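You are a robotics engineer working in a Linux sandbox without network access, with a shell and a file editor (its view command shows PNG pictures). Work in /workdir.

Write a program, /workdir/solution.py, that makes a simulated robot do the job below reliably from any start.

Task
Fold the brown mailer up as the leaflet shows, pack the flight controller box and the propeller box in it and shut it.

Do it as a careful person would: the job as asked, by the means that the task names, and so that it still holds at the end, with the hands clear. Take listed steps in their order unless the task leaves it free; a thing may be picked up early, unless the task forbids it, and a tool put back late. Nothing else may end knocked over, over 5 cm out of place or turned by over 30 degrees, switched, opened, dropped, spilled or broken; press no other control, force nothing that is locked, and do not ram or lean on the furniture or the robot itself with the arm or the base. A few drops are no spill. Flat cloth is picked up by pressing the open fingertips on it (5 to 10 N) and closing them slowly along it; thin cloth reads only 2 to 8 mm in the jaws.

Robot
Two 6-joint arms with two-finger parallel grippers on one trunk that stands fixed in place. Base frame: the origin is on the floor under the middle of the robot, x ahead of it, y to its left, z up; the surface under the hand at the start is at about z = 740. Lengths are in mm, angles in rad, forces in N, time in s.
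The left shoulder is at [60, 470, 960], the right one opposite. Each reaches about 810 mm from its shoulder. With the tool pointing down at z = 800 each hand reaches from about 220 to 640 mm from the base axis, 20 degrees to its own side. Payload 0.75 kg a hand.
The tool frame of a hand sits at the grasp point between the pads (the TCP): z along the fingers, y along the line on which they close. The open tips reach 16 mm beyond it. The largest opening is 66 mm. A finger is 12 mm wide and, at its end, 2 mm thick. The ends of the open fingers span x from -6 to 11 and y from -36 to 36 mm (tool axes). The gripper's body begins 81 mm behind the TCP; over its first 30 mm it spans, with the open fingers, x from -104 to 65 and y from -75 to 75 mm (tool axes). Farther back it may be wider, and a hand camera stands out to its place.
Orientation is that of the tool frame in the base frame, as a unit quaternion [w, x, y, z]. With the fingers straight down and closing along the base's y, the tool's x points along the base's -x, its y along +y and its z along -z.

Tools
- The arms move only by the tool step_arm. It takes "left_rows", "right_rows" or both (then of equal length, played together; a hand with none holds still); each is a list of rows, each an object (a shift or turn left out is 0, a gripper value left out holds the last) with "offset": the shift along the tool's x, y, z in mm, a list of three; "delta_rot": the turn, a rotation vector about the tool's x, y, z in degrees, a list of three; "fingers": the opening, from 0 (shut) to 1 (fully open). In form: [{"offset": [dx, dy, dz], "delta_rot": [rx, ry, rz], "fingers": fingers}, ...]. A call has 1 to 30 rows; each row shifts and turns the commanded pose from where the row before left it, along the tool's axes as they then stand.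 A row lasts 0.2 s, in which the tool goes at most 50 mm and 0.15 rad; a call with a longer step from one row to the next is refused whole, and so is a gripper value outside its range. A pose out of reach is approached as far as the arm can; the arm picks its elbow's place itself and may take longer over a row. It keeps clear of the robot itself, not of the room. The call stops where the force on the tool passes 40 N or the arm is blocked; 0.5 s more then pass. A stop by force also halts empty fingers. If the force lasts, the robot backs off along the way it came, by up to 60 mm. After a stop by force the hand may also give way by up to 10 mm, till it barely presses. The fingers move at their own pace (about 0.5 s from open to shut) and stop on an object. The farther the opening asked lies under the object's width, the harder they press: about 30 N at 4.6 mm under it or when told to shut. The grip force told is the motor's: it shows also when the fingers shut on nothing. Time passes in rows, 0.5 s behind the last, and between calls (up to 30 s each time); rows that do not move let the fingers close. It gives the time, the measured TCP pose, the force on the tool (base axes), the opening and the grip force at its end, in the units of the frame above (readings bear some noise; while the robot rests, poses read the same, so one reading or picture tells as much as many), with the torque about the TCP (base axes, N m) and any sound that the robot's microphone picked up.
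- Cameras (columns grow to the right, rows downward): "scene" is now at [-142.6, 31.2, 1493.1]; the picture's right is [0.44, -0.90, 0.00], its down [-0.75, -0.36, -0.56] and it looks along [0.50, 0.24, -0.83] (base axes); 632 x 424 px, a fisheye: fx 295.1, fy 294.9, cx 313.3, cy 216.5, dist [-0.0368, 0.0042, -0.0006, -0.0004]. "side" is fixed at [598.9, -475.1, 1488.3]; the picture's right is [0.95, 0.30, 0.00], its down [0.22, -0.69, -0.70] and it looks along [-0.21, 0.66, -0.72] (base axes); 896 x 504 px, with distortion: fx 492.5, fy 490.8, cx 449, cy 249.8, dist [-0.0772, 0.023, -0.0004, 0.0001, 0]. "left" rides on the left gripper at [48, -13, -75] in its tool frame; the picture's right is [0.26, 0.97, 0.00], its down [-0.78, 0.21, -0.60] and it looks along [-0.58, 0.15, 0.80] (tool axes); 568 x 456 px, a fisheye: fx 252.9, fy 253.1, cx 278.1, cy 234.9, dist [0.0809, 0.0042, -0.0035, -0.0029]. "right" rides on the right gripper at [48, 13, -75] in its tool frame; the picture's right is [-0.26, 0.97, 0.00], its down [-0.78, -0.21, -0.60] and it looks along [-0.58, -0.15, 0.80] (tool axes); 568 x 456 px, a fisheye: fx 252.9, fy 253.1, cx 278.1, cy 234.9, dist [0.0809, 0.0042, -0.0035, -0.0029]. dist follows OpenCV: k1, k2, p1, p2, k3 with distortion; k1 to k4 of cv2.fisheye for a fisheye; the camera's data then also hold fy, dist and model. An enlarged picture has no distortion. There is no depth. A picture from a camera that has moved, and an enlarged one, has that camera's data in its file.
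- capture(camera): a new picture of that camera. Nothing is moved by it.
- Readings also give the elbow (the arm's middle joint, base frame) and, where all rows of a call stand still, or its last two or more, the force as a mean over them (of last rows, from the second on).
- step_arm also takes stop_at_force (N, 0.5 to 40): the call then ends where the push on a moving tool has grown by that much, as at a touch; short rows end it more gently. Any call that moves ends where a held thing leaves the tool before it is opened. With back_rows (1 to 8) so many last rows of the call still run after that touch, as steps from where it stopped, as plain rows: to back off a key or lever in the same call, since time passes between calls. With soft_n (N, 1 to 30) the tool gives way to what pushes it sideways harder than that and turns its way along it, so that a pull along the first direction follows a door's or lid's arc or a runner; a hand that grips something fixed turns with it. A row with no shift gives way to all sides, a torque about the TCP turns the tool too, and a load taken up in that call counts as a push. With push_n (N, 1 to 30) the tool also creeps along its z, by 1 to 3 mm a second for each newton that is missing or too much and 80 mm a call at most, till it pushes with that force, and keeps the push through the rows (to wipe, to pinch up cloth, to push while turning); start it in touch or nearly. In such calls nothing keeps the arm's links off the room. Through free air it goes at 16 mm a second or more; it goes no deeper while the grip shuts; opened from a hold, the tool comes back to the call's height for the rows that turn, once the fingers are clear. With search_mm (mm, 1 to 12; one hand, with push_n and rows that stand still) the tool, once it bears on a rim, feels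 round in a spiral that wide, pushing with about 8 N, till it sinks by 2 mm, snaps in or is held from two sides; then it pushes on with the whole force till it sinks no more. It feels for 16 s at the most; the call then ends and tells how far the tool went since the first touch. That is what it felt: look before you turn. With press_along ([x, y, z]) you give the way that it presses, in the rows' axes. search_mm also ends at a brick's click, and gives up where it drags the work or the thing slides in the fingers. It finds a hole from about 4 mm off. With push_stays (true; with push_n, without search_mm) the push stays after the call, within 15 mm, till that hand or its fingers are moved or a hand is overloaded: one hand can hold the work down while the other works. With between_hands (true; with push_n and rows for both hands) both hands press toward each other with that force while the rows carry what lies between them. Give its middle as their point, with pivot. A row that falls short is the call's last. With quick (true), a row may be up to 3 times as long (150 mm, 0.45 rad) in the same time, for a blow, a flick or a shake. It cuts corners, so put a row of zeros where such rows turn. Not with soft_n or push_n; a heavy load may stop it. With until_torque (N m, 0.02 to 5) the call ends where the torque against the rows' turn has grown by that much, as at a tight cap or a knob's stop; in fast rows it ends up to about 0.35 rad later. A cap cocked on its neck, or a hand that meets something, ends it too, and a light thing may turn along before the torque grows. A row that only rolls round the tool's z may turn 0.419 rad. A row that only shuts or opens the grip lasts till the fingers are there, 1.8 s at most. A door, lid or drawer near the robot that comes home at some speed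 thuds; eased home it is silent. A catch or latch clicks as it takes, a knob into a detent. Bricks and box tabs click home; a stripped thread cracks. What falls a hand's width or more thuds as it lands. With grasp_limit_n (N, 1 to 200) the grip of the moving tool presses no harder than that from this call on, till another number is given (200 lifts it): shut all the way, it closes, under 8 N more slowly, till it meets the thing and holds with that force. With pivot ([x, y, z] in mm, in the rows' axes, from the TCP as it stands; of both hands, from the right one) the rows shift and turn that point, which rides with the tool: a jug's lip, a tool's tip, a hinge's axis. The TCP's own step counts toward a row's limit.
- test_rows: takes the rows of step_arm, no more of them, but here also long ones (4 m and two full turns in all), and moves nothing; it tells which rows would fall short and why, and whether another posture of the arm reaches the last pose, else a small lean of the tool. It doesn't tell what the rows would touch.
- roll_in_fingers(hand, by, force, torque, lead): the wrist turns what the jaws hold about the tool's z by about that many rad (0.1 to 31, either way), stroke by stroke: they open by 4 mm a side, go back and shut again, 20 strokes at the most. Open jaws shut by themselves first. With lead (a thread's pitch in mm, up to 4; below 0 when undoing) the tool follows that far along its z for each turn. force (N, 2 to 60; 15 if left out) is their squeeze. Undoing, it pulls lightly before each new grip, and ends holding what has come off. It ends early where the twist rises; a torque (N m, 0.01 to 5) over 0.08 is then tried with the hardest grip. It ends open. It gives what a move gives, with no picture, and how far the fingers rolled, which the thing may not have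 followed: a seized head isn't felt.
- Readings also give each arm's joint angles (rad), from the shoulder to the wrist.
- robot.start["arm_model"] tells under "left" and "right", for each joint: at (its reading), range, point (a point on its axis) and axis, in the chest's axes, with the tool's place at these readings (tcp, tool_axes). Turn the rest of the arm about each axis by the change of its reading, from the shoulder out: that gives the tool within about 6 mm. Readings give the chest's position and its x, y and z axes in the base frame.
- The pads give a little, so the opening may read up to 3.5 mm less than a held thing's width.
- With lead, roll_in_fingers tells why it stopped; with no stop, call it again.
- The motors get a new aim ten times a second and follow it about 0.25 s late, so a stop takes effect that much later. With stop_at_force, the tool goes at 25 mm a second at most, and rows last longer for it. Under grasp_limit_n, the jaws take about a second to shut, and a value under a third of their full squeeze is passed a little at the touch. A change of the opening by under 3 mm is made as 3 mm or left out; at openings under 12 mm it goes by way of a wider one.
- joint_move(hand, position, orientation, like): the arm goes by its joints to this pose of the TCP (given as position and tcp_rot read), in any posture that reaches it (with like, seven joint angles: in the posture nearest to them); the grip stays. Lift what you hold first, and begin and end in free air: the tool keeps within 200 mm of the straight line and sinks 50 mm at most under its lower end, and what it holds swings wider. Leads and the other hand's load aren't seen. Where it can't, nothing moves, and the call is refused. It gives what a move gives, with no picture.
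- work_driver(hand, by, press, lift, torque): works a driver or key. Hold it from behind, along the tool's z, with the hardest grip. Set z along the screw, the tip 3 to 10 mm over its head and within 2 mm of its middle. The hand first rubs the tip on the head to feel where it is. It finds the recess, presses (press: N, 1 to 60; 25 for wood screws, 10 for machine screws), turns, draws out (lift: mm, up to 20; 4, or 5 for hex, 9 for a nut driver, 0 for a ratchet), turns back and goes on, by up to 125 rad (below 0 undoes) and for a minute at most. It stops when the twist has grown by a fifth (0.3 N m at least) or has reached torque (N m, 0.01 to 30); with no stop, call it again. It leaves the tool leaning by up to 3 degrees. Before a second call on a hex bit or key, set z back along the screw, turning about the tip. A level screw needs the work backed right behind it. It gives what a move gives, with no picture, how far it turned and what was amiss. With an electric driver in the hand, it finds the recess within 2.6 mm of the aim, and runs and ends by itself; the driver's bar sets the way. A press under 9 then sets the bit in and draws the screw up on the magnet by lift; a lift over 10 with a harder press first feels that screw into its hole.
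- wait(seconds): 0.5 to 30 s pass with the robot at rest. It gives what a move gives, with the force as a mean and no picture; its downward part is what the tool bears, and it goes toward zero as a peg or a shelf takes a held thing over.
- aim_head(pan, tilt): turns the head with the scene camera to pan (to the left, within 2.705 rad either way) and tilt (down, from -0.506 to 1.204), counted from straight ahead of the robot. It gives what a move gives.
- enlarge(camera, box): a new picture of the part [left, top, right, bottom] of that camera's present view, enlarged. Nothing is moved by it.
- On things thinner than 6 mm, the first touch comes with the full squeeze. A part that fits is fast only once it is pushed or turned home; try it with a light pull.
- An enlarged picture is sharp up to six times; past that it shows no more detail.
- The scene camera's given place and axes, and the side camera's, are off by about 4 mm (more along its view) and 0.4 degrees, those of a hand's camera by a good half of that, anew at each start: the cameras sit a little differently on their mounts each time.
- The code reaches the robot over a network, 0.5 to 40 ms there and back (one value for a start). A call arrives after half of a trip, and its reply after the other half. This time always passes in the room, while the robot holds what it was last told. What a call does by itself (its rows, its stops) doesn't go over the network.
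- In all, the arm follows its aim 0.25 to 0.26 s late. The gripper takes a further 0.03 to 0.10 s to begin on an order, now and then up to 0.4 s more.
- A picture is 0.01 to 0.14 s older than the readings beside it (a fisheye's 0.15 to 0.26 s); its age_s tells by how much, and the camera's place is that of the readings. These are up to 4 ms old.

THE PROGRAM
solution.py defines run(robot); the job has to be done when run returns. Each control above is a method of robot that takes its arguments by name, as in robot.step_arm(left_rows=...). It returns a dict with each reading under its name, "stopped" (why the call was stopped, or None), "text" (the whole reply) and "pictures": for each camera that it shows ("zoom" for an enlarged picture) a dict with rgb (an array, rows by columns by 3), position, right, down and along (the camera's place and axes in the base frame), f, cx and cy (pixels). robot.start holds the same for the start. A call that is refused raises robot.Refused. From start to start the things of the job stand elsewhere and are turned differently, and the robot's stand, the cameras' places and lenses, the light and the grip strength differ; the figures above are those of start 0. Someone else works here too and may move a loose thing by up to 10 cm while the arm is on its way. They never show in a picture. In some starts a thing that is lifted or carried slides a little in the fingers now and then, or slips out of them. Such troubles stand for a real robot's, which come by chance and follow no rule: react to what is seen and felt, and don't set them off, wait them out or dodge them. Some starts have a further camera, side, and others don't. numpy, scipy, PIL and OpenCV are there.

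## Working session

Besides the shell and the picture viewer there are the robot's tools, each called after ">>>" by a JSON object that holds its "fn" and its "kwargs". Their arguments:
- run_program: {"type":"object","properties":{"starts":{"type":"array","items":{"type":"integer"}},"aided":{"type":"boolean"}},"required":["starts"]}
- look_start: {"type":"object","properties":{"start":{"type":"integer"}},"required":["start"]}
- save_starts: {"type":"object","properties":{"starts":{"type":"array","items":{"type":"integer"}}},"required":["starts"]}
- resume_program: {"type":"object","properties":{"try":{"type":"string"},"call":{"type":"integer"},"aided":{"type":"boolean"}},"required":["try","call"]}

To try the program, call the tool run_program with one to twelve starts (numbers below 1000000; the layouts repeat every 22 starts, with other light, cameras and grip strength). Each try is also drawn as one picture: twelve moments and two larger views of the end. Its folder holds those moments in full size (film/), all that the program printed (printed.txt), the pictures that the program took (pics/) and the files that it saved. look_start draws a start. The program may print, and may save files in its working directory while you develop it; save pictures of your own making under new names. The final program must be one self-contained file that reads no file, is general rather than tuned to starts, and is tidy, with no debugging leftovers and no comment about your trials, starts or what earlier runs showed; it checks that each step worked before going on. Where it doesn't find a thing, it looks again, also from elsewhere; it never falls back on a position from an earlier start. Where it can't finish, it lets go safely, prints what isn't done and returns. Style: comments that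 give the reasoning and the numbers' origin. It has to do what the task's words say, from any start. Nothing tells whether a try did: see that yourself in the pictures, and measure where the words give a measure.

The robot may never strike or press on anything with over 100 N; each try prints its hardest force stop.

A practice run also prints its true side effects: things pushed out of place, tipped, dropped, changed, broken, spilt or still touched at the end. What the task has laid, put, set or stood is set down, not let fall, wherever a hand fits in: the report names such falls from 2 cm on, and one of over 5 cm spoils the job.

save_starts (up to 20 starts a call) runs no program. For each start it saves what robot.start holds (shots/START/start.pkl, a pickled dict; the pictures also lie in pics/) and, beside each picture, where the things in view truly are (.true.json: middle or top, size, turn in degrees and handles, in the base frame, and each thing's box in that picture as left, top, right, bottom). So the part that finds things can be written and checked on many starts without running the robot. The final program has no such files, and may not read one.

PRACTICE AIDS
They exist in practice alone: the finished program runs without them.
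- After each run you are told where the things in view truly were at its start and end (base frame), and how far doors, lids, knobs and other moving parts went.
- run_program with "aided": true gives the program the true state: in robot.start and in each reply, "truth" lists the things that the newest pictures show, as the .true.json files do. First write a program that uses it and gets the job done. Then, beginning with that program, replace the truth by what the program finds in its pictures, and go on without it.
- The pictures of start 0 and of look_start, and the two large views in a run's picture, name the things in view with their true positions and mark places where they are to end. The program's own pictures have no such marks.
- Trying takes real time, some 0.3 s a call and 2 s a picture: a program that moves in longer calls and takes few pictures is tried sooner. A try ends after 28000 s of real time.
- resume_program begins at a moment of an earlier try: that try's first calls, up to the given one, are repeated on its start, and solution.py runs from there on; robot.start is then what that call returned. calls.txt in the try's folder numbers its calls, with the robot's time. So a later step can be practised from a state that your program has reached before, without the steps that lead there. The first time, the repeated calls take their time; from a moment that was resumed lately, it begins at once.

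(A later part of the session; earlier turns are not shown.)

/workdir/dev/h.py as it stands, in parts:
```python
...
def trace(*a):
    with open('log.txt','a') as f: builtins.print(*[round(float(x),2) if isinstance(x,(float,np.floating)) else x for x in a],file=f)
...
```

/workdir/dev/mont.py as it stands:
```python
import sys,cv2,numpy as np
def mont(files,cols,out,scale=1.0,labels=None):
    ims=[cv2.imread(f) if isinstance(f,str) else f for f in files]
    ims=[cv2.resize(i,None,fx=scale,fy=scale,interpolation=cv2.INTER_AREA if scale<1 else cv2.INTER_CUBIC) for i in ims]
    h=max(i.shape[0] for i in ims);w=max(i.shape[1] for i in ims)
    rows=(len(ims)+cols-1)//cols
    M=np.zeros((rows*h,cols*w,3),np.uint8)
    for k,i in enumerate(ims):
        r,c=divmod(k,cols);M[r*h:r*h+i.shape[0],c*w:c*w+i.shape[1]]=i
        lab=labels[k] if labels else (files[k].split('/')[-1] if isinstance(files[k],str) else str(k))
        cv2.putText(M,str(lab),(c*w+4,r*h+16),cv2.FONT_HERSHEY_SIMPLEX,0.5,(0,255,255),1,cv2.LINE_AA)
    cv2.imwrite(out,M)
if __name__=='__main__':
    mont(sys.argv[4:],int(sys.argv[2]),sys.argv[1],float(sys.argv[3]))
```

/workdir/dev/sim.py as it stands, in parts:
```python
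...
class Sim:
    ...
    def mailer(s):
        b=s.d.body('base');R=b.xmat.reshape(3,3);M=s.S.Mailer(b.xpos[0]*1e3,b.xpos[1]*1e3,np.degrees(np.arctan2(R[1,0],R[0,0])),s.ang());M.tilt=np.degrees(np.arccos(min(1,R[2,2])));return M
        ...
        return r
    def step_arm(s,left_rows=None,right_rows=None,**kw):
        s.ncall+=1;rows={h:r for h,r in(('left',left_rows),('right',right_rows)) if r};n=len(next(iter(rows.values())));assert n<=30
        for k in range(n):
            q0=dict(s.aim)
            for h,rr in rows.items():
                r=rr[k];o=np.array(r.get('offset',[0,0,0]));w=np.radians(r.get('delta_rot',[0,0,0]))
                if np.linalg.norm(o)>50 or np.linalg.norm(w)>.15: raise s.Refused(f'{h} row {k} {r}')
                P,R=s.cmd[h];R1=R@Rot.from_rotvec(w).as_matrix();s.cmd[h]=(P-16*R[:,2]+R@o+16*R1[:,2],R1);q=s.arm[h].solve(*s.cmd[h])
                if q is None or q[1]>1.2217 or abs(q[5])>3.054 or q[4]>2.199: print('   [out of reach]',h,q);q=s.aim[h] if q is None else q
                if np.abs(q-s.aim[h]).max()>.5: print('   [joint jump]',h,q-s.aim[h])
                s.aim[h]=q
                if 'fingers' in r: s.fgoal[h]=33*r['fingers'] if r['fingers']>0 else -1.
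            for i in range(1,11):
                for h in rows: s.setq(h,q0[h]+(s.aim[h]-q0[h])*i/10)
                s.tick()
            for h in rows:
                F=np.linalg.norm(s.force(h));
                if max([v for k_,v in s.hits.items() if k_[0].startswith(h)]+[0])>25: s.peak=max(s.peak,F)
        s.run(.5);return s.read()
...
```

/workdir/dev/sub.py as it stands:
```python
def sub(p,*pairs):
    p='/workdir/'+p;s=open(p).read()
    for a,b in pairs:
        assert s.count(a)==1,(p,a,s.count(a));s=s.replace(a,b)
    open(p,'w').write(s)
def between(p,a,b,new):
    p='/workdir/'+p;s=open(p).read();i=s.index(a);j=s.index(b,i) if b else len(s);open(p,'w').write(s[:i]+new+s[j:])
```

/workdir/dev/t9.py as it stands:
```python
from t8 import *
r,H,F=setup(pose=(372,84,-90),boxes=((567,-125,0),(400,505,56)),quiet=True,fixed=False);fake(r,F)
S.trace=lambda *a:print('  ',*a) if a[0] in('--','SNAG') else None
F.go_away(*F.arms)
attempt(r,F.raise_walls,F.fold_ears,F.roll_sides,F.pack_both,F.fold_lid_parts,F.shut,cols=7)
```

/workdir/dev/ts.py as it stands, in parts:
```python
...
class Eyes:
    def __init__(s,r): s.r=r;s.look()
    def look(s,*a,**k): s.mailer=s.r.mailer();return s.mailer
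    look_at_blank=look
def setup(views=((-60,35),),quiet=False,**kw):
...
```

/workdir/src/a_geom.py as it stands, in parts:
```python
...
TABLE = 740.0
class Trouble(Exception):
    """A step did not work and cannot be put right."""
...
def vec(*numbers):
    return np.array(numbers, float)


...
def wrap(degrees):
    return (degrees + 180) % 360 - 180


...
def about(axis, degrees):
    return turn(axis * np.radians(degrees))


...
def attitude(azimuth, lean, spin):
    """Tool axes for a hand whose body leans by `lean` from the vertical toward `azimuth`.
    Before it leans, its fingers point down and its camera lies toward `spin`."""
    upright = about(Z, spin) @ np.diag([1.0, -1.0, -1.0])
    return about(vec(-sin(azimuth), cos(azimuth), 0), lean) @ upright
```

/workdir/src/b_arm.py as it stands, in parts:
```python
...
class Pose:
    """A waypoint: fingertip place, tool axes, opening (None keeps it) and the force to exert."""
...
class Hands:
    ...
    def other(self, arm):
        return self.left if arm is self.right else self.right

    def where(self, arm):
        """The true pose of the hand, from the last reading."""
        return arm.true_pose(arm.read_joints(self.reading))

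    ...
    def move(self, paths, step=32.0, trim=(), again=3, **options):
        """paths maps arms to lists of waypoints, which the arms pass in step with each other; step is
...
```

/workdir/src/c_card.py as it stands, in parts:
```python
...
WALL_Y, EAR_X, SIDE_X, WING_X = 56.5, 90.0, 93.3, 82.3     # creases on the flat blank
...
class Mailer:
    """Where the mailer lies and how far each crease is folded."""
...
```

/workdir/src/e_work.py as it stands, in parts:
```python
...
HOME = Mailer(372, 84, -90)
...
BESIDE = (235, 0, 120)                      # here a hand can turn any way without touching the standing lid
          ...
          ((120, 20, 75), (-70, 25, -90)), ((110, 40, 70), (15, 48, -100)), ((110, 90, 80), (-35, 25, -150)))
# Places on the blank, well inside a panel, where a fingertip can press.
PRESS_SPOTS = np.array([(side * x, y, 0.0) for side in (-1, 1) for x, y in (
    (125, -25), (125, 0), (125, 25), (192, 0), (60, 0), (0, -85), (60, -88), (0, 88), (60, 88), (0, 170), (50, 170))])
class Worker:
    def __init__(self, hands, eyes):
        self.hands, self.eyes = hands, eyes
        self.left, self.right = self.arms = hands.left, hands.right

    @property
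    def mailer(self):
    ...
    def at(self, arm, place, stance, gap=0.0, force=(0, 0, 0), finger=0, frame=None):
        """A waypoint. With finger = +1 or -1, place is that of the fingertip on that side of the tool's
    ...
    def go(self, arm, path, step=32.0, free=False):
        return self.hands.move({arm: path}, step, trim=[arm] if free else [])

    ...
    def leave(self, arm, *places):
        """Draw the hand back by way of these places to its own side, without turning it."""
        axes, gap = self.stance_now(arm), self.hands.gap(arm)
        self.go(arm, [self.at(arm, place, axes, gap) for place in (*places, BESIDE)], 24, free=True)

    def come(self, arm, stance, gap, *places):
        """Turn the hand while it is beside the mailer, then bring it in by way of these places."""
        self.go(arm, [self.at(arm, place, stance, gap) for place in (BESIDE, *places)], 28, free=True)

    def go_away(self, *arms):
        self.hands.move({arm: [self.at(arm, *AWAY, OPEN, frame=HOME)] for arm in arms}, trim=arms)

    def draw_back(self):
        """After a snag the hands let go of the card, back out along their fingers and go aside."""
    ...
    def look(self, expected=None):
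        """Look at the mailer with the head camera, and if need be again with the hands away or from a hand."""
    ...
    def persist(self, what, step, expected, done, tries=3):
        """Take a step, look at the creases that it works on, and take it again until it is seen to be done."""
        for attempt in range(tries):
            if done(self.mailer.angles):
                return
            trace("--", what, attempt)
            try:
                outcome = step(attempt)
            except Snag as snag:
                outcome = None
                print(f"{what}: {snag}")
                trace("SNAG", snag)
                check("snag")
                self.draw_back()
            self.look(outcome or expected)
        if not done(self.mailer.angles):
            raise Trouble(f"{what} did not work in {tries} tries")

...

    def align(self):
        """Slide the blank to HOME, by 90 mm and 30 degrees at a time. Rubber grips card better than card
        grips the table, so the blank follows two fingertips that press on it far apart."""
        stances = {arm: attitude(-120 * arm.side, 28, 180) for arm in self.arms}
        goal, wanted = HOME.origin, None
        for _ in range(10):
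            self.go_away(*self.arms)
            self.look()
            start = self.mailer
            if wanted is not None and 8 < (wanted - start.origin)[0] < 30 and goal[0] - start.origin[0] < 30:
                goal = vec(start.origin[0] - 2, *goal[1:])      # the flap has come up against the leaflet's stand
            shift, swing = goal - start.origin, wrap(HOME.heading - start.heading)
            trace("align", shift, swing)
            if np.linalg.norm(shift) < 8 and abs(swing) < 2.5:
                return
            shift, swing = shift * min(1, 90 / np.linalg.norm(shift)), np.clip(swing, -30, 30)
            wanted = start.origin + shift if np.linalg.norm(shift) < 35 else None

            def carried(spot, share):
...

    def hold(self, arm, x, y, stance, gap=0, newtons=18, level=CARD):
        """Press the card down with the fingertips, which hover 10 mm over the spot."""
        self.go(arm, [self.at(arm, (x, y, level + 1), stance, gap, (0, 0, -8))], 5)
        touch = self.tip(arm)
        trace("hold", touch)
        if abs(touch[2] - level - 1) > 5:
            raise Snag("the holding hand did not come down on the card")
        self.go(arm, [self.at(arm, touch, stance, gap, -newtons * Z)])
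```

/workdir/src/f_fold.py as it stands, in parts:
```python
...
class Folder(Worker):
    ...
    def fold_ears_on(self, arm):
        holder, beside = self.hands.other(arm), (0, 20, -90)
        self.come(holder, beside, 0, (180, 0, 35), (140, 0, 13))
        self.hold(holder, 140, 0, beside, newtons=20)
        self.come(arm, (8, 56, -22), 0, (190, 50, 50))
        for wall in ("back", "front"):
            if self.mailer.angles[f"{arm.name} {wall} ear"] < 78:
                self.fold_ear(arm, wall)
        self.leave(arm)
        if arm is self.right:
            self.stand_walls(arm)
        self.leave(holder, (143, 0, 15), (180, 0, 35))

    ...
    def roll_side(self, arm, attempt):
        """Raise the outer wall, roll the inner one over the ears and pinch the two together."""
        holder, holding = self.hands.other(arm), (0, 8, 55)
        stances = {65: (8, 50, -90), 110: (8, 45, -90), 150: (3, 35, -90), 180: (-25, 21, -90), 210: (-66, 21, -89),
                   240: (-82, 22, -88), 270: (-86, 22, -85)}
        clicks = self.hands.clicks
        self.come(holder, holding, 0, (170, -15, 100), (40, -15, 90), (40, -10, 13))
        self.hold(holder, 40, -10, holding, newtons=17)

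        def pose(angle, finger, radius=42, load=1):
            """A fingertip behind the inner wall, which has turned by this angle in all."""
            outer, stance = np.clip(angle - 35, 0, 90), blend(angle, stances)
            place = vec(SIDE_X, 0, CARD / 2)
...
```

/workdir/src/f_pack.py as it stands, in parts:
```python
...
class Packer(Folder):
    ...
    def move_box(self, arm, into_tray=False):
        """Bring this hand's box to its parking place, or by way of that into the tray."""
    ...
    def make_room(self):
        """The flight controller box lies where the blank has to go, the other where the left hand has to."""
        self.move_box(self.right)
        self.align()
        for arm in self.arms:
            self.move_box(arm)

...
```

```bash
cd /workdir/dev; python3 - <<'E'
from sub import *
between('src/e_work.py','''    def align(self):''','''    def hold(self''','''    def align(self, near=8, square=2.5):
        """Bring the mailer to HOME unless it is within so many mm and degrees of it."""
        wanted = None
        for _ in range(10):
            start, angles = self.mailer, self.mailer.angles
            flat = angles["back"] < 20
            if flat and wanted is not None and 8 < (wanted - start.origin)[0] < 30:
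                self.short = min(30, HOME.origin[0] - start.origin[0] + 2)      # the flap has met the leaflet's stand
            shift, swing = HOME.origin - flat * self.short * X - start.origin, wrap(HOME.heading - start.heading)
            trace("align", shift, swing)
            if np.linalg.norm(shift) < near and abs(swing) < square:
                return
            wanted = start.origin + shift if np.linalg.norm(shift) < 35 else None
            shift, swing = shift * min(1, 90 / np.linalg.norm(shift)), np.clip(swing, -30, 30)
            locked = [arm for arm in self.arms if angles[arm.name + " outer"] > 82]
            try:
                if angles["flap"] > 20 or not locked and max(angles["left outer"], angles["right outer"]) > 10:
                    return                  # there is nothing to take it by
                elif locked:
                    self.drag(locked[0], shift, swing)
                else:
                    self.slide(shift, swing)
            except Snag as snag:
                trace("SNAG", snag)
                self.draw_back()
            self.go_away(*self.arms)
            self.look()
            near, square = min(near, 8), min(square, 2.5)
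        if np.linalg.norm(shift) > 30 or abs(swing) > 8:
            raise Trouble("the mailer does not slide into reach")

    def slide(self, shift, swing):
        """Rubber grips card better than card grips the table, so the blank follows two fingertips that press
        on it far apart. Once a wall stands they press on the side panels."""
        start = self.mailer

        def carried(spot, share):
            return start.origin + share * shift + spot @ about(Z, start.heading + share * swing).T

        if start.angles["back"] < 20:
            stances = {arm: attitude(-120 * arm.side, 28, 180) for arm in self.arms}
            spots = {arm: PRESS_SPOTS[np.argmin(np.linalg.norm(carried(PRESS_SPOTS, 0.5) - wish, axis=1))]
                     for arm, wish in ((self.left, vec(385, 245, TABLE)), (self.right, vec(385, -35, TABLE)))}
        else:
            stances = {arm: self.at(arm, Z, ON_SIDE_PANEL).axes for arm in self.arms}
            spots = {arm: 145 * arm.side * X for arm in self.arms}
            self.hands.move({arm: [self.at(arm, BESIDE, ON_SIDE_PANEL)] for arm in self.arms}, trim=self.arms)

        def poses(share, height, lead=dict.fromkeys(self.arms, 0), rows=1):
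            return {arm: [Pose(carried(spots[arm], share) + height * Z + lead[arm], stances[arm], 0)] * rows
                    for arm in self.arms}

        self.hands.move(poses(0, 60))
        self.hands.move(poses(0, 10), 16, trim=self.arms)
        self.hands.move(poses(0, 10, rows=7), push_n=6)
        self.hands.move(poses(0.5, 10), 4, push_n=6)
        self.hands.move(poses(1, 10), 4, push_n=6)
        # The soft arms trail by up to 25 mm. They make that up, and are eased before they lift.
        lag = {arm: (carried(spots[arm], 1) - self.hands.where(arm)[0]) * vec(1, 1, 0) for arm in self.arms}
        self.hands.move(poses(1, 10, lag, rows=2), 4, push_n=6)
        self.hands.move(poses(1, 10), 8, push_n=6)
        self.hands.move(poses(1, 80), 12, trim=self.arms)
        self.eyes.mailer = Mailer(*(start.origin + shift)[:2], start.heading + swing, start.angles)

    def drag(self, arm, shift, swing):
        """Take the mailer by a locked side wall and draw it over the table."""
        start, grip = self.mailer, (EAR_X, -10, 42)
        self.come(arm, ASTRIDE_WALL, 40, (150, -10, 100), (EAR_X, -10, 90))
        self.go(arm, [self.at(arm, grip, ASTRIDE_WALL, 40)], 10)
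        self.hands.move({arm: [self.at(arm, grip, ASTRIDE_WALL)] * 6}, grasp_limit_n=30)
        self.eyes.mailer = Mailer(*(start.origin + shift)[:2], start.heading + swing, start.angles)
        self.go(arm, [self.at(arm, grip, ASTRIDE_WALL)], 5)
        self.go(arm, [self.at(arm, grip, ASTRIDE_WALL, 40)] * 4)
        self.leave(arm, (EAR_X, -10, 90), (150, -10, 100))

''')
sub('src/e_work.py',('''        self.left, self.right = self.arms = hands.left, hands.right
''','''        self.left, self.right = self.arms = hands.left, hands.right
        self.short = 0.0                    # how far short of HOME the flat blank has to stay
'''),
('''# Places on the blank, well''','''ON_SIDE_PANEL, ASTRIDE_WALL = (0, 20, -90), (-86, 22, -85)      # stances that clear the standing walls and lid
# Places on the blank, well'''),
('''            try:
                outcome = step(attempt)''','''            self.align(14, 6.5)
            try:
                outcome = step(attempt)'''))
sub('src/f_fold.py',("self.hands.other(arm), (0, 20, -90)","self.hands.other(arm), ON_SIDE_PANEL"),("270: (-86, 22, -85)}","270: ASTRIDE_WALL}"))
sub('src/f_pack.py',('''        self.move_box(self.right)
        self.align()''','''        self.move_box(self.right)
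        self.look()
        self.align()'''),("                self.look()\n                straight","                self.look()\n                if into_tray:\n                    self.align(14, 6.5)\n                straight"))
sub('dev/ts.py',("    def look(s,*a,**k): s.mailer=s.r.mailer();return s.mailer","    def look(s,*a,**k): s.mailer=s.r.mailer();return s.mailer\n    hand_view=head_view=lambda *a:None"))
E
sed -i 's/def step_arm(s,left_rows=None,right_rows=None,\*\*kw):/def step_arm(s,left_rows=None,right_rows=None,**kw):\n        s.push=kw.get("push_n")/; s/q=s.arm\[h\].solve(\*s.cmd\[h\])$/q=s.arm[h].solve(s.cmd[h][0]-[0,0,15 if s.push else 0],R1)/' sim.py; timeout 550 python3 t9.py 2>&1 | grep -v "^      " | cut -c1-220
```

```text
Traceback (most recent call last):
  File "/workdir/dev/ts.py", line 23, in attempt
    for s in steps: s()
  File "/workdir/src/f_fold.py", line 122, in raise_walls
    self.persist(f"raising the {wall} wall", lambda attempt: self.raise_wall(wall), {wall: 88} | loose,
    ~~~~~~~~~~~~^^^^^^^^^^^^^^^^^^^^^^^^^^^^^^^^^^^^^^^^^^^^^^^^^^^^^^^^^^^^^^^^^^^^^^^^^^^^^^^^^^^^^^^
  File "/workdir/src/e_work.py", line 112, in persist
    raise Trouble(f"{what} did not work in {tries} tries")
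S.Trouble: raising the front wall did not work in 3 tries
   -- raising the back wall 0
[in] t37 M(371,84,-92) tilt0 back=3/0 LW=25/14
[96] t42 M(369,83,-93) tilt0 back=91/47 lid=4/0 LW=14/14
[behind] t50 M(369,83,-93) tilt0 back=45/47 LW=14/14
[110] t54 M(369,83,-93) tilt0 back=109/57 LW=14/14
[158] t66 M(369,84,-93) tilt0 back=140/84 lid=-28/-8 LBE=-4/0 LW=14/14 RBE=-4/0
   -- raising the front wall 0
[75] t107 M(369,78,-89) tilt0 front=76/37 back=82/84 lid=-8/-8 LFE=29/17 LW=14/14
[flat] t117 M(368,77,-87) tilt0 front=37/37 back=82/84 lid=-8/-8 LFE=17/17 LW=14/14
[behind] t126 M(368,77,-87) tilt0 front=37/37 back=82/84 lid=-8/-8 LFE=17/17 LW=14/14
[110] t130 M(379,73,-93) tilt0 front=98/52 back=82/84 lid=-8/-8 LFE=17/17 LW=14/14
[158] t142 M(389,71,-99) tilt0 front=57/53 back=82/84 lid=-8/-8 LFE=17/17 LW=14/14
   -- raising the front wall 1
[behind] t222 M(376,85,-92) tilt0 front=53/53 back=82/84 lid=-8/-8 LFE=17/17 LW=14/14
[110] t224 M(382,85,-95) tilt0 front=98/54 back=82/84 lid=-8/-8 LFE=17/17 LW=14/14
[158] t236 M(397,81,-100) tilt0 front=60/59 back=82/84 lid=-8/-8 LFE=17/17 LW=14/14
   -- raising the front wall 2
[behind] t317 M(378,85,-92) tilt0 front=59/59 back=82/84 lid=-8/-8 LFE=17/17 LW=14/14
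[110] t319 M(381,85,-94) tilt0 front=104/59 back=82/84 lid=-8/-8 LFE=16/17 LW=14/14
[158] t331 M(398,82,-101) tilt0 front=60/60 back=82/84 lid=-8/-8 LFE=17/17 LW=14/14
[ERR] t340 M(398,81,-102) tilt0 front=60/60 back=82/84 lid=-8/-8 LFE=17/17 LW=14/14
real 50.1 calls 143
```

```bash
cd /workdir; ls; ls src dev bak; wc -l src/*.py; cat dev/b.sh dev/l.sh dev/r.sh
```

```text
__pycache__
bak
dev
pics
runs
shots
solution.py
src
start0
view
bak:
src_0055
src_0150
src_0220
src_0300
src_2345

dev:
b.sh
cal.pkl
cam.py
dry.py
e1.py
e2.py
e3.py
e4.py
flat.py
geo0.py
grip.py
h.py
id1.py
id2.py
id3.py
id4.py
id5.py
id6.py
id7.py
l.sh
lay.py
lib.py
lib2.py
mk.sh
mont.py
p1.py
p10.py
p11.py
p12.py
p13.py
p14.py
p15.py
p2.py
p3.py
p4.py
p5.py
p6.py
p7.py
p8.py
p9.py
plan.py
prim.py
q1.py
q2.py
q3.py
q4.py
q5.py
q6.py
q7.py
r.sh
sim.py
sub.py
t0.py
t1.py
t2.py
t3.py
t4.py
t5.py
t6.py
t7.py
t8.py
t9.py
ts.py
v.sh
v1.py
v2.py
vt.py

src:
a_geom.py
b_arm.py
c_card.py
d_eyes.py
d_find.py
e_work.py
f_fold.py
f_pack.py
g_lid.py
   70 src/a_geom.py
  217 src/b_arm.py
   95 src/c_card.py
  321 src/d_eyes.py
   66 src/d_find.py
  212 src/e_work.py
  247 src/f_fold.py
  197 src/f_pack.py
  141 src/g_lid.py
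 1566 total
#!/bin/bash
# dev build: b.sh 'body of run'
cd /workdir; (cat src/[a-y]_*.py dev/h.py; echo; cat ${2:-/dev/null}; echo "WORKER = [c for c in list(globals().values()) if isinstance(c, type) and issubclass(c, Worker)][-1]"; echo "def run(robot):"; echo "    $1") > solution.py; python3 -m py_compile solution.py && date
#!/bin/bash
# l.sh RUN [from-pattern] : logs of all starts of a run
for d in /workdir/runs/$1_*; do echo "--- $(basename $d)"; sed -n "/${2:-.}/,\$p" $d/log.txt | grep -v '^  File\|^    \|^Traceback\|^$\|^lag' | cut -c1-${3:-250}; done; date
#!/bin/bash
# r.sh run cols scale [first count] : montage of check pictures + log
cd /workdir/runs/$1*; f=$(ls chk*.png 2>/dev/null| tail -n +${4:-1} | head -${5:-99}); [ -n "$f" ] && python3 - $2 $3 $f <<'P'
import sys;sys.path.insert(0,'/workdir/dev')
from mont import mont
mont(sys.argv[3:],int(sys.argv[1]),'/workdir/view/a.png',float(sys.argv[2]),labels=[' ']*99)
P
[ -z "$4" ] && cat log.txt; date
```

```bash
cd /workdir; cat src/a_geom.py src/b_arm.py
```

```text
import re

import numpy as np
import cv2
from scipy.ndimage import gaussian_filter, map_coordinates
from scipy.spatial.transform import Rotation

# ---------------------------------------------------------------------------------------------
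# Small geometry helpers. Lengths are in mm; angles that describe the card or a hand's attitude
# are in degrees, joint angles in rad.
# ---------------------------------------------------------------------------------------------
X, Y, Z = np.eye(3)
TABLE = 740.0


class Trouble(Exception):
    """A step did not work and cannot be put right."""


class Snag(Trouble):
    """A step did not work this time. The hands draw back, and it is tried again."""


def vec(*numbers):
    return np.array(numbers, float)


def unit(v):
    return v / np.linalg.norm(v)


def cos(degrees):
    return np.cos(np.radians(degrees))


def sin(degrees):
    return np.sin(np.radians(degrees))


def wrap(degrees):
    return (degrees + 180) % 360 - 180


def blend(at, table):
    """Linear interpolation in a table that maps numbers to tuples."""
    return tuple(np.interp(at, list(table), column) for column in zip(*table.values()))


def turn(rotvec):
    """Rotation matrix of a rotation vector in rad (Rodrigues)."""
    x, y, z = rotvec
    a = np.sqrt(x * x + y * y + z * z) + 1e-12
    k = np.array([[0, -z, y], [z, 0, -x], [-y, x, 0]]) / a
    return np.eye(3) + np.sin(a) * k + (1 - np.cos(a)) * k @ k


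def about(axis, degrees):
    return turn(axis * np.radians(degrees))


def rotvec_of(matrix):
    return Rotation.from_matrix(matrix).as_rotvec()


def attitude(azimuth, lean, spin):
    """Tool axes for a hand whose body leans by `lean` from the vertical toward `azimuth`.
    Before it leans, its fingers point down and its camera lies toward `spin`."""
    upright = about(Z, spin) @ np.diag([1.0, -1.0, -1.0])
    return about(vec(-sin(azimuth), cos(azimuth), 0), lean) @ upright


# ---------------------------------------------------------------------------------------------
# The arms. All poses are those of the point midway between the fingertips.
# ---------------------------------------------------------------------------------------------
TIP = 16.0                                  # fingertips beyond the TCP
OPEN = 66.0                                 # largest opening
UPPER_ARM, FOREARM, HAND = vec(60, 0, 300), 300.0, 200.0 + TIP   # from robot.start["arm_model"]
# Joints: waist, shoulder, elbow, forearm roll, wrist pitch, wrist spin. The elbow and the wrist
# pitch are kept bent one way, which makes the inverse kinematics unique.
JOINT_RANGE = np.array([[-3.0, 3.0], [-1.8, 1.205], [0.3, 3.08], [-3.0, 3.0], [0.12, 2.17], [-3.02, 3.02]])
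# The joints are springs with friction, and they sag. These figures (N m/rad; mrad; mrad per N m
# of gravity torque) come from comparing commanded with read joint angles.
STIFFNESS = vec(58, 330, 180, 40, 110, 10)
DRAG, DRAG_UNDER_LOAD = vec(4.5, 0.3, 5.4, 2, 1.7, 3.8), vec(0, 1.4, 0.5, 0, 0, 0)
SAG = vec(0, 1.6, 1.7, 0, 5.8, 0)


class Pose:
    """A waypoint: fingertip place, tool axes, opening (None keeps it) and the force to exert."""

    def __init__(self, place, axes, gap=None, force=(0, 0, 0)):
        self.place, self.axes, self.gap = np.array(place, float), axes, gap
        self.force = np.array(force, float)


class Arm:
    """Kinematics of one arm, its calibration, and what it has last been told."""

    def __init__(self, name, reading):
        self.name, self.side = name, (1 if name == "right" else -1)
        self.shoulder = vec(60, -470 * self.side, 960)
        self.zero = np.zeros(6)             # true joint angles less the read ones
        self.restart(reading)

    def chain(self, q):
        """Fingertip place, tool axes, Jacobian and gravity torques at the joint angles q."""
        waist = turn(Z * self.side * q[0])
        upper = waist @ turn(Y * q[1])
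        elbow = self.shoulder + upper @ UPPER_ARM
        fore = upper @ turn(Y * q[2]) @ turn(Z * self.side * q[3])
        wrist = elbow + FOREARM * fore[:, 2]
        axes = fore @ turn(Y * q[4]) @ turn(Z * self.side * q[5])
        tip = wrist + HAND * axes[:, 2]
        spins = np.array([self.side * Z, waist[:, 1], waist[:, 1],
                          self.side * fore[:, 2], fore[:, 1], self.side * axes[:, 2]])
        pivots = np.array([self.shoulder, self.shoulder, elbow, wrist, wrist, wrist])
        jacobian = np.hstack([np.cross(spins, tip - pivots), spins]).T
        lifts = np.cross(spins, Z)
        torque = np.zeros(6)
        for joints, place, weight in ((2, elbow, 4), (3, wrist, 8), (6, wrist + 100 * axes[:, 2], 9)):
            torque[:joints] += weight * np.sum(lifts * (place - pivots), axis=1)[:joints] / 1000
        return tip, axes, jacobian, torque

    def solve(self, place, axes):
        """Joint angles that give this pose, or None if it is too far off."""
        d = place - HAND * axes[:, 2] - self.shoulder
        upper, crook = np.linalg.norm(UPPER_ARM), np.arctan2(UPPER_ARM[0], UPPER_ARM[2])
        c = (d @ d - upper ** 2 - FOREARM ** 2) / (2 * upper * FOREARM)
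        if abs(c) > 1:
            return None
        bend, waist = np.arccos(c), np.arctan2(d[1], d[0])
        shoulder = (np.arctan2(np.hypot(d[0], d[1]), d[2]) - crook
                    - np.arctan2(FOREARM * np.sin(bend), upper + FOREARM * c))
        m = (turn(Z * waist) @ turn(Y * (shoulder + bend + crook))).T @ axes
        return vec(self.side * waist, shoulder, bend + crook, self.side * np.arctan2(m[1, 2], m[0, 2]),
                   np.arccos(np.clip(m[2, 2], -1, 1)), self.side * np.arctan2(m[2, 1], -m[2, 0]))

    def joints_for(self, place, axes, margin=0.0):
        """Joint readings that put the hand truly at this pose, or None if it is out of reach."""
        q = self.solve(place, axes)
        if q is None:
            return None
        q = q - self.zero
        inside = np.all(q > JOINT_RANGE[:, 0] + margin) and np.all(q < JOINT_RANGE[:, 1] - margin)
        return q if inside else None

    def read_pose(self, reading):
        w, x, y, z = reading[self.name + "_tcp_rot"]
        axes = Rotation.from_quat([x, y, z, w]).as_matrix()
        return np.array(reading[self.name + "_position"]) + TIP * axes[:, 2], axes

    def read_joints(self, reading):
        """The joint angles, refined by the pose reading, which is given with more digits."""
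        q = np.delete(reading[self.name + "_joint angles"], 2)
        place, axes = self.read_pose(reading)
        tip, tool, jacobian, _ = self.chain(q)
        miss = np.r_[place - tip, 200 * rotvec_of(axes @ tool.T)]
        jacobian = jacobian * vec(1, 1, 1, 200, 200, 200)[:, None]
        return q + np.linalg.solve(jacobian.T @ jacobian + 400 * np.eye(6), jacobian.T @ miss)

    def true_pose(self, q):
        return self.chain(q + self.zero)[:2]

    def restart(self, reading):
        """Take the hand's present pose as the one that it was told to go to."""
        self.q, self.play, self.force = self.read_joints(reading), np.zeros(6), np.zeros(3)
        self.command = self.read_pose(reading)

    def aim(self):
        """The pose to command so that the soft joints come to rest at self.q and push with self.force."""
        _, _, jacobian, torque = self.chain(self.q)
        lead = (DRAG + DRAG_UNDER_LOAD * np.abs(torque)) * self.play - SAG * torque
        lead = lead + jacobian[:3].T @ self.force / STIFFNESS
        return self.chain(self.q + lead / 1000)[:2]

    def row_to(self, q, force, gap):
        """The row of step_arm that takes the hand on to the joint angles q."""
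        # A joint's friction turns round as soon as it is driven 2 mrad the other way.
        drive = q - self.q + self.chain(q)[2][:3].T @ (force - self.force) / STIFFNESS / 1000
        self.q, self.force, self.play = q, force, np.clip(self.play + drive / 0.002, -1, 1)
        (from_place, from_axes), (place, axes) = self.command, self.aim()
        self.command = place, axes
        shift = place - TIP * axes[:, 2] - from_place + TIP * from_axes[:, 2]
        row = {"offset": (from_axes.T @ shift).tolist(),
               "delta_rot": np.degrees(rotvec_of(from_axes.T @ axes)).tolist()}
        if gap is not None:
            row["fingers"] = float(np.clip(gap / OPEN, 0, 1))
        return row

    def trim(self, reading):
        """In free air, what the hand is off its aim is an error in our record of the command."""
        place, axes = self.read_pose(reading)
        want_place, want_axes = self.chain(self.q)[:2]
        slip = axes @ want_axes.T
        self.command = place + slip @ (self.command[0] - want_place), slip @ self.command[1]
        self.q = self.read_joints(reading)

    def way_to(self, pose, shares):
        """Joint angles along a straight line to the pose. In a large turn the tool's attitude follows
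        the joints, so that none of them is wound past its stop."""
        start, start_axes = self.true_pose(self.q)
        end = self.joints_for(pose.place, pose.axes)
        swing = rotvec_of(pose.axes @ start_axes.T)
        way = []
        for share in shares if end is not None else ():
            between = self.q + share * (end - self.q)
            by_joints = np.abs(end - self.q)[3:].max() > 0.8
            axes = self.true_pose(between)[1] if by_joints else turn(share * swing) @ start_axes
            q = self.joints_for(start + share * (pose.place - start), axes)
            way.append(q if q is not None else between)
        if not way:
            raise Snag(f"the {self.name} hand cannot reach {np.round(pose.place)}")
        return way


class Hands:
    """Moves both arms along waypoints that are given in the base frame."""

    def __init__(self, robot):
        self.robot, self.reading, self.clicks = robot, robot.start, 0
        self.left, self.right = Arm("left", robot.start), Arm("right", robot.start)

    def other(self, arm):
        return self.left if arm is self.right else self.right

    def where(self, arm):
        """The true pose of the hand, from the last reading."""
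        return arm.true_pose(arm.read_joints(self.reading))

    def gap(self, arm):
        return self.reading[arm.name + "_finger_gap"]

    def grip(self, arm):
        return self.reading[arm.name + "_finger_force"]

    def wait(self, seconds):
        self.reading = self.robot.wait(seconds=seconds)

    def move(self, paths, step=32.0, trim=(), again=3, **options):
        """paths maps arms to lists of waypoints, which the arms pass in step with each other; step is
        the travel per row (0.2 s). The arms in trim end in free air."""
        for arm, path in paths.items():     # nothing is to move unless all of it can be done
            for pose in path:
                arm.way_to(pose, [1])
        rows, heading_for = {arm: [] for arm in paths}, []
        for k in range(max(map(len, paths.values()))):
            goals = {arm: path[min(k, len(path) - 1)] for arm, path in paths.items()}
            count = max(self.rows_needed(arm, goal, step) for arm, goal in goals.items())
            shares = np.arange(1, count + 1) / count
            heading_for += [k] * count
            for arm, goal in goals.items():
                before = arm.force
                for share, q in zip(shares, arm.way_to(goal, shares)):
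                    rows[arm].append(arm.row_to(q, before + share * (goal.force - before), goal.gap))
        for first in range(0, len(heading_for), 30):    # a call takes 30 rows
            part = {arm.name + "_rows": rows[arm][first:first + 30] for arm in rows}
            self.reading = self.robot.step_arm(**part, **options)
            self.clicks += sum(line.count("click") for line in re.findall(r"heard:.*", self.reading["text"]))
            why = self.reading["stopped"]
            if why:
                # After a stop, both arms are told to stay where they are, so a holding hand goes slack.
                holding = {arm: [Pose(*arm.true_pose(arm.q), force=arm.force)]
                           for arm in (self.left, self.right) if arm not in paths and arm.force.any()}
                self.left.restart(self.reading)
                self.right.restart(self.reading)
                if "left the tool" not in why or not again:
                    raise Snag(why)
                # Card that merely passes between the fingers is taken for a thing that was let slip.
                if holding:
                    self.move(holding)
                k = heading_for[min(first + int(re.search(r"row (\d+)", why)[1]), len(heading_for)) - 1]
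                rest = {arm: path[min(k, len(path) - 1):] for arm, path in paths.items()}
                return self.move(rest, step, trim, again - 1, **options)
        for arm in trim:
            arm.trim(self.reading)

    @staticmethod
    def rows_needed(arm, goal, step):
        """Rows of at most `step` mm, 0.11 rad and 5 N leave room for the lead within a row's limits.
        No joint turns more than 0.2 rad in a row, so that the robot keeps the posture that we reckon with."""
        way = [arm.q] + arm.way_to(goal, np.arange(1, 9) / 8)
        poses = [arm.chain(q)[:2] for q in way]
        need = max(np.linalg.norm(goal.force - arm.force) / 5, 8 * np.abs(np.diff(way, axis=0)).max() / 0.2)
        for (p0, r0), (p1, r1) in zip(poses, poses[1:]):
            need = max(need, 8 * np.linalg.norm(p1 - p0) / step, 8 * np.linalg.norm(rotvec_of(r1 @ r0.T)) / 0.11)
        return max(1, int(np.ceil(need - 0.05)))
```

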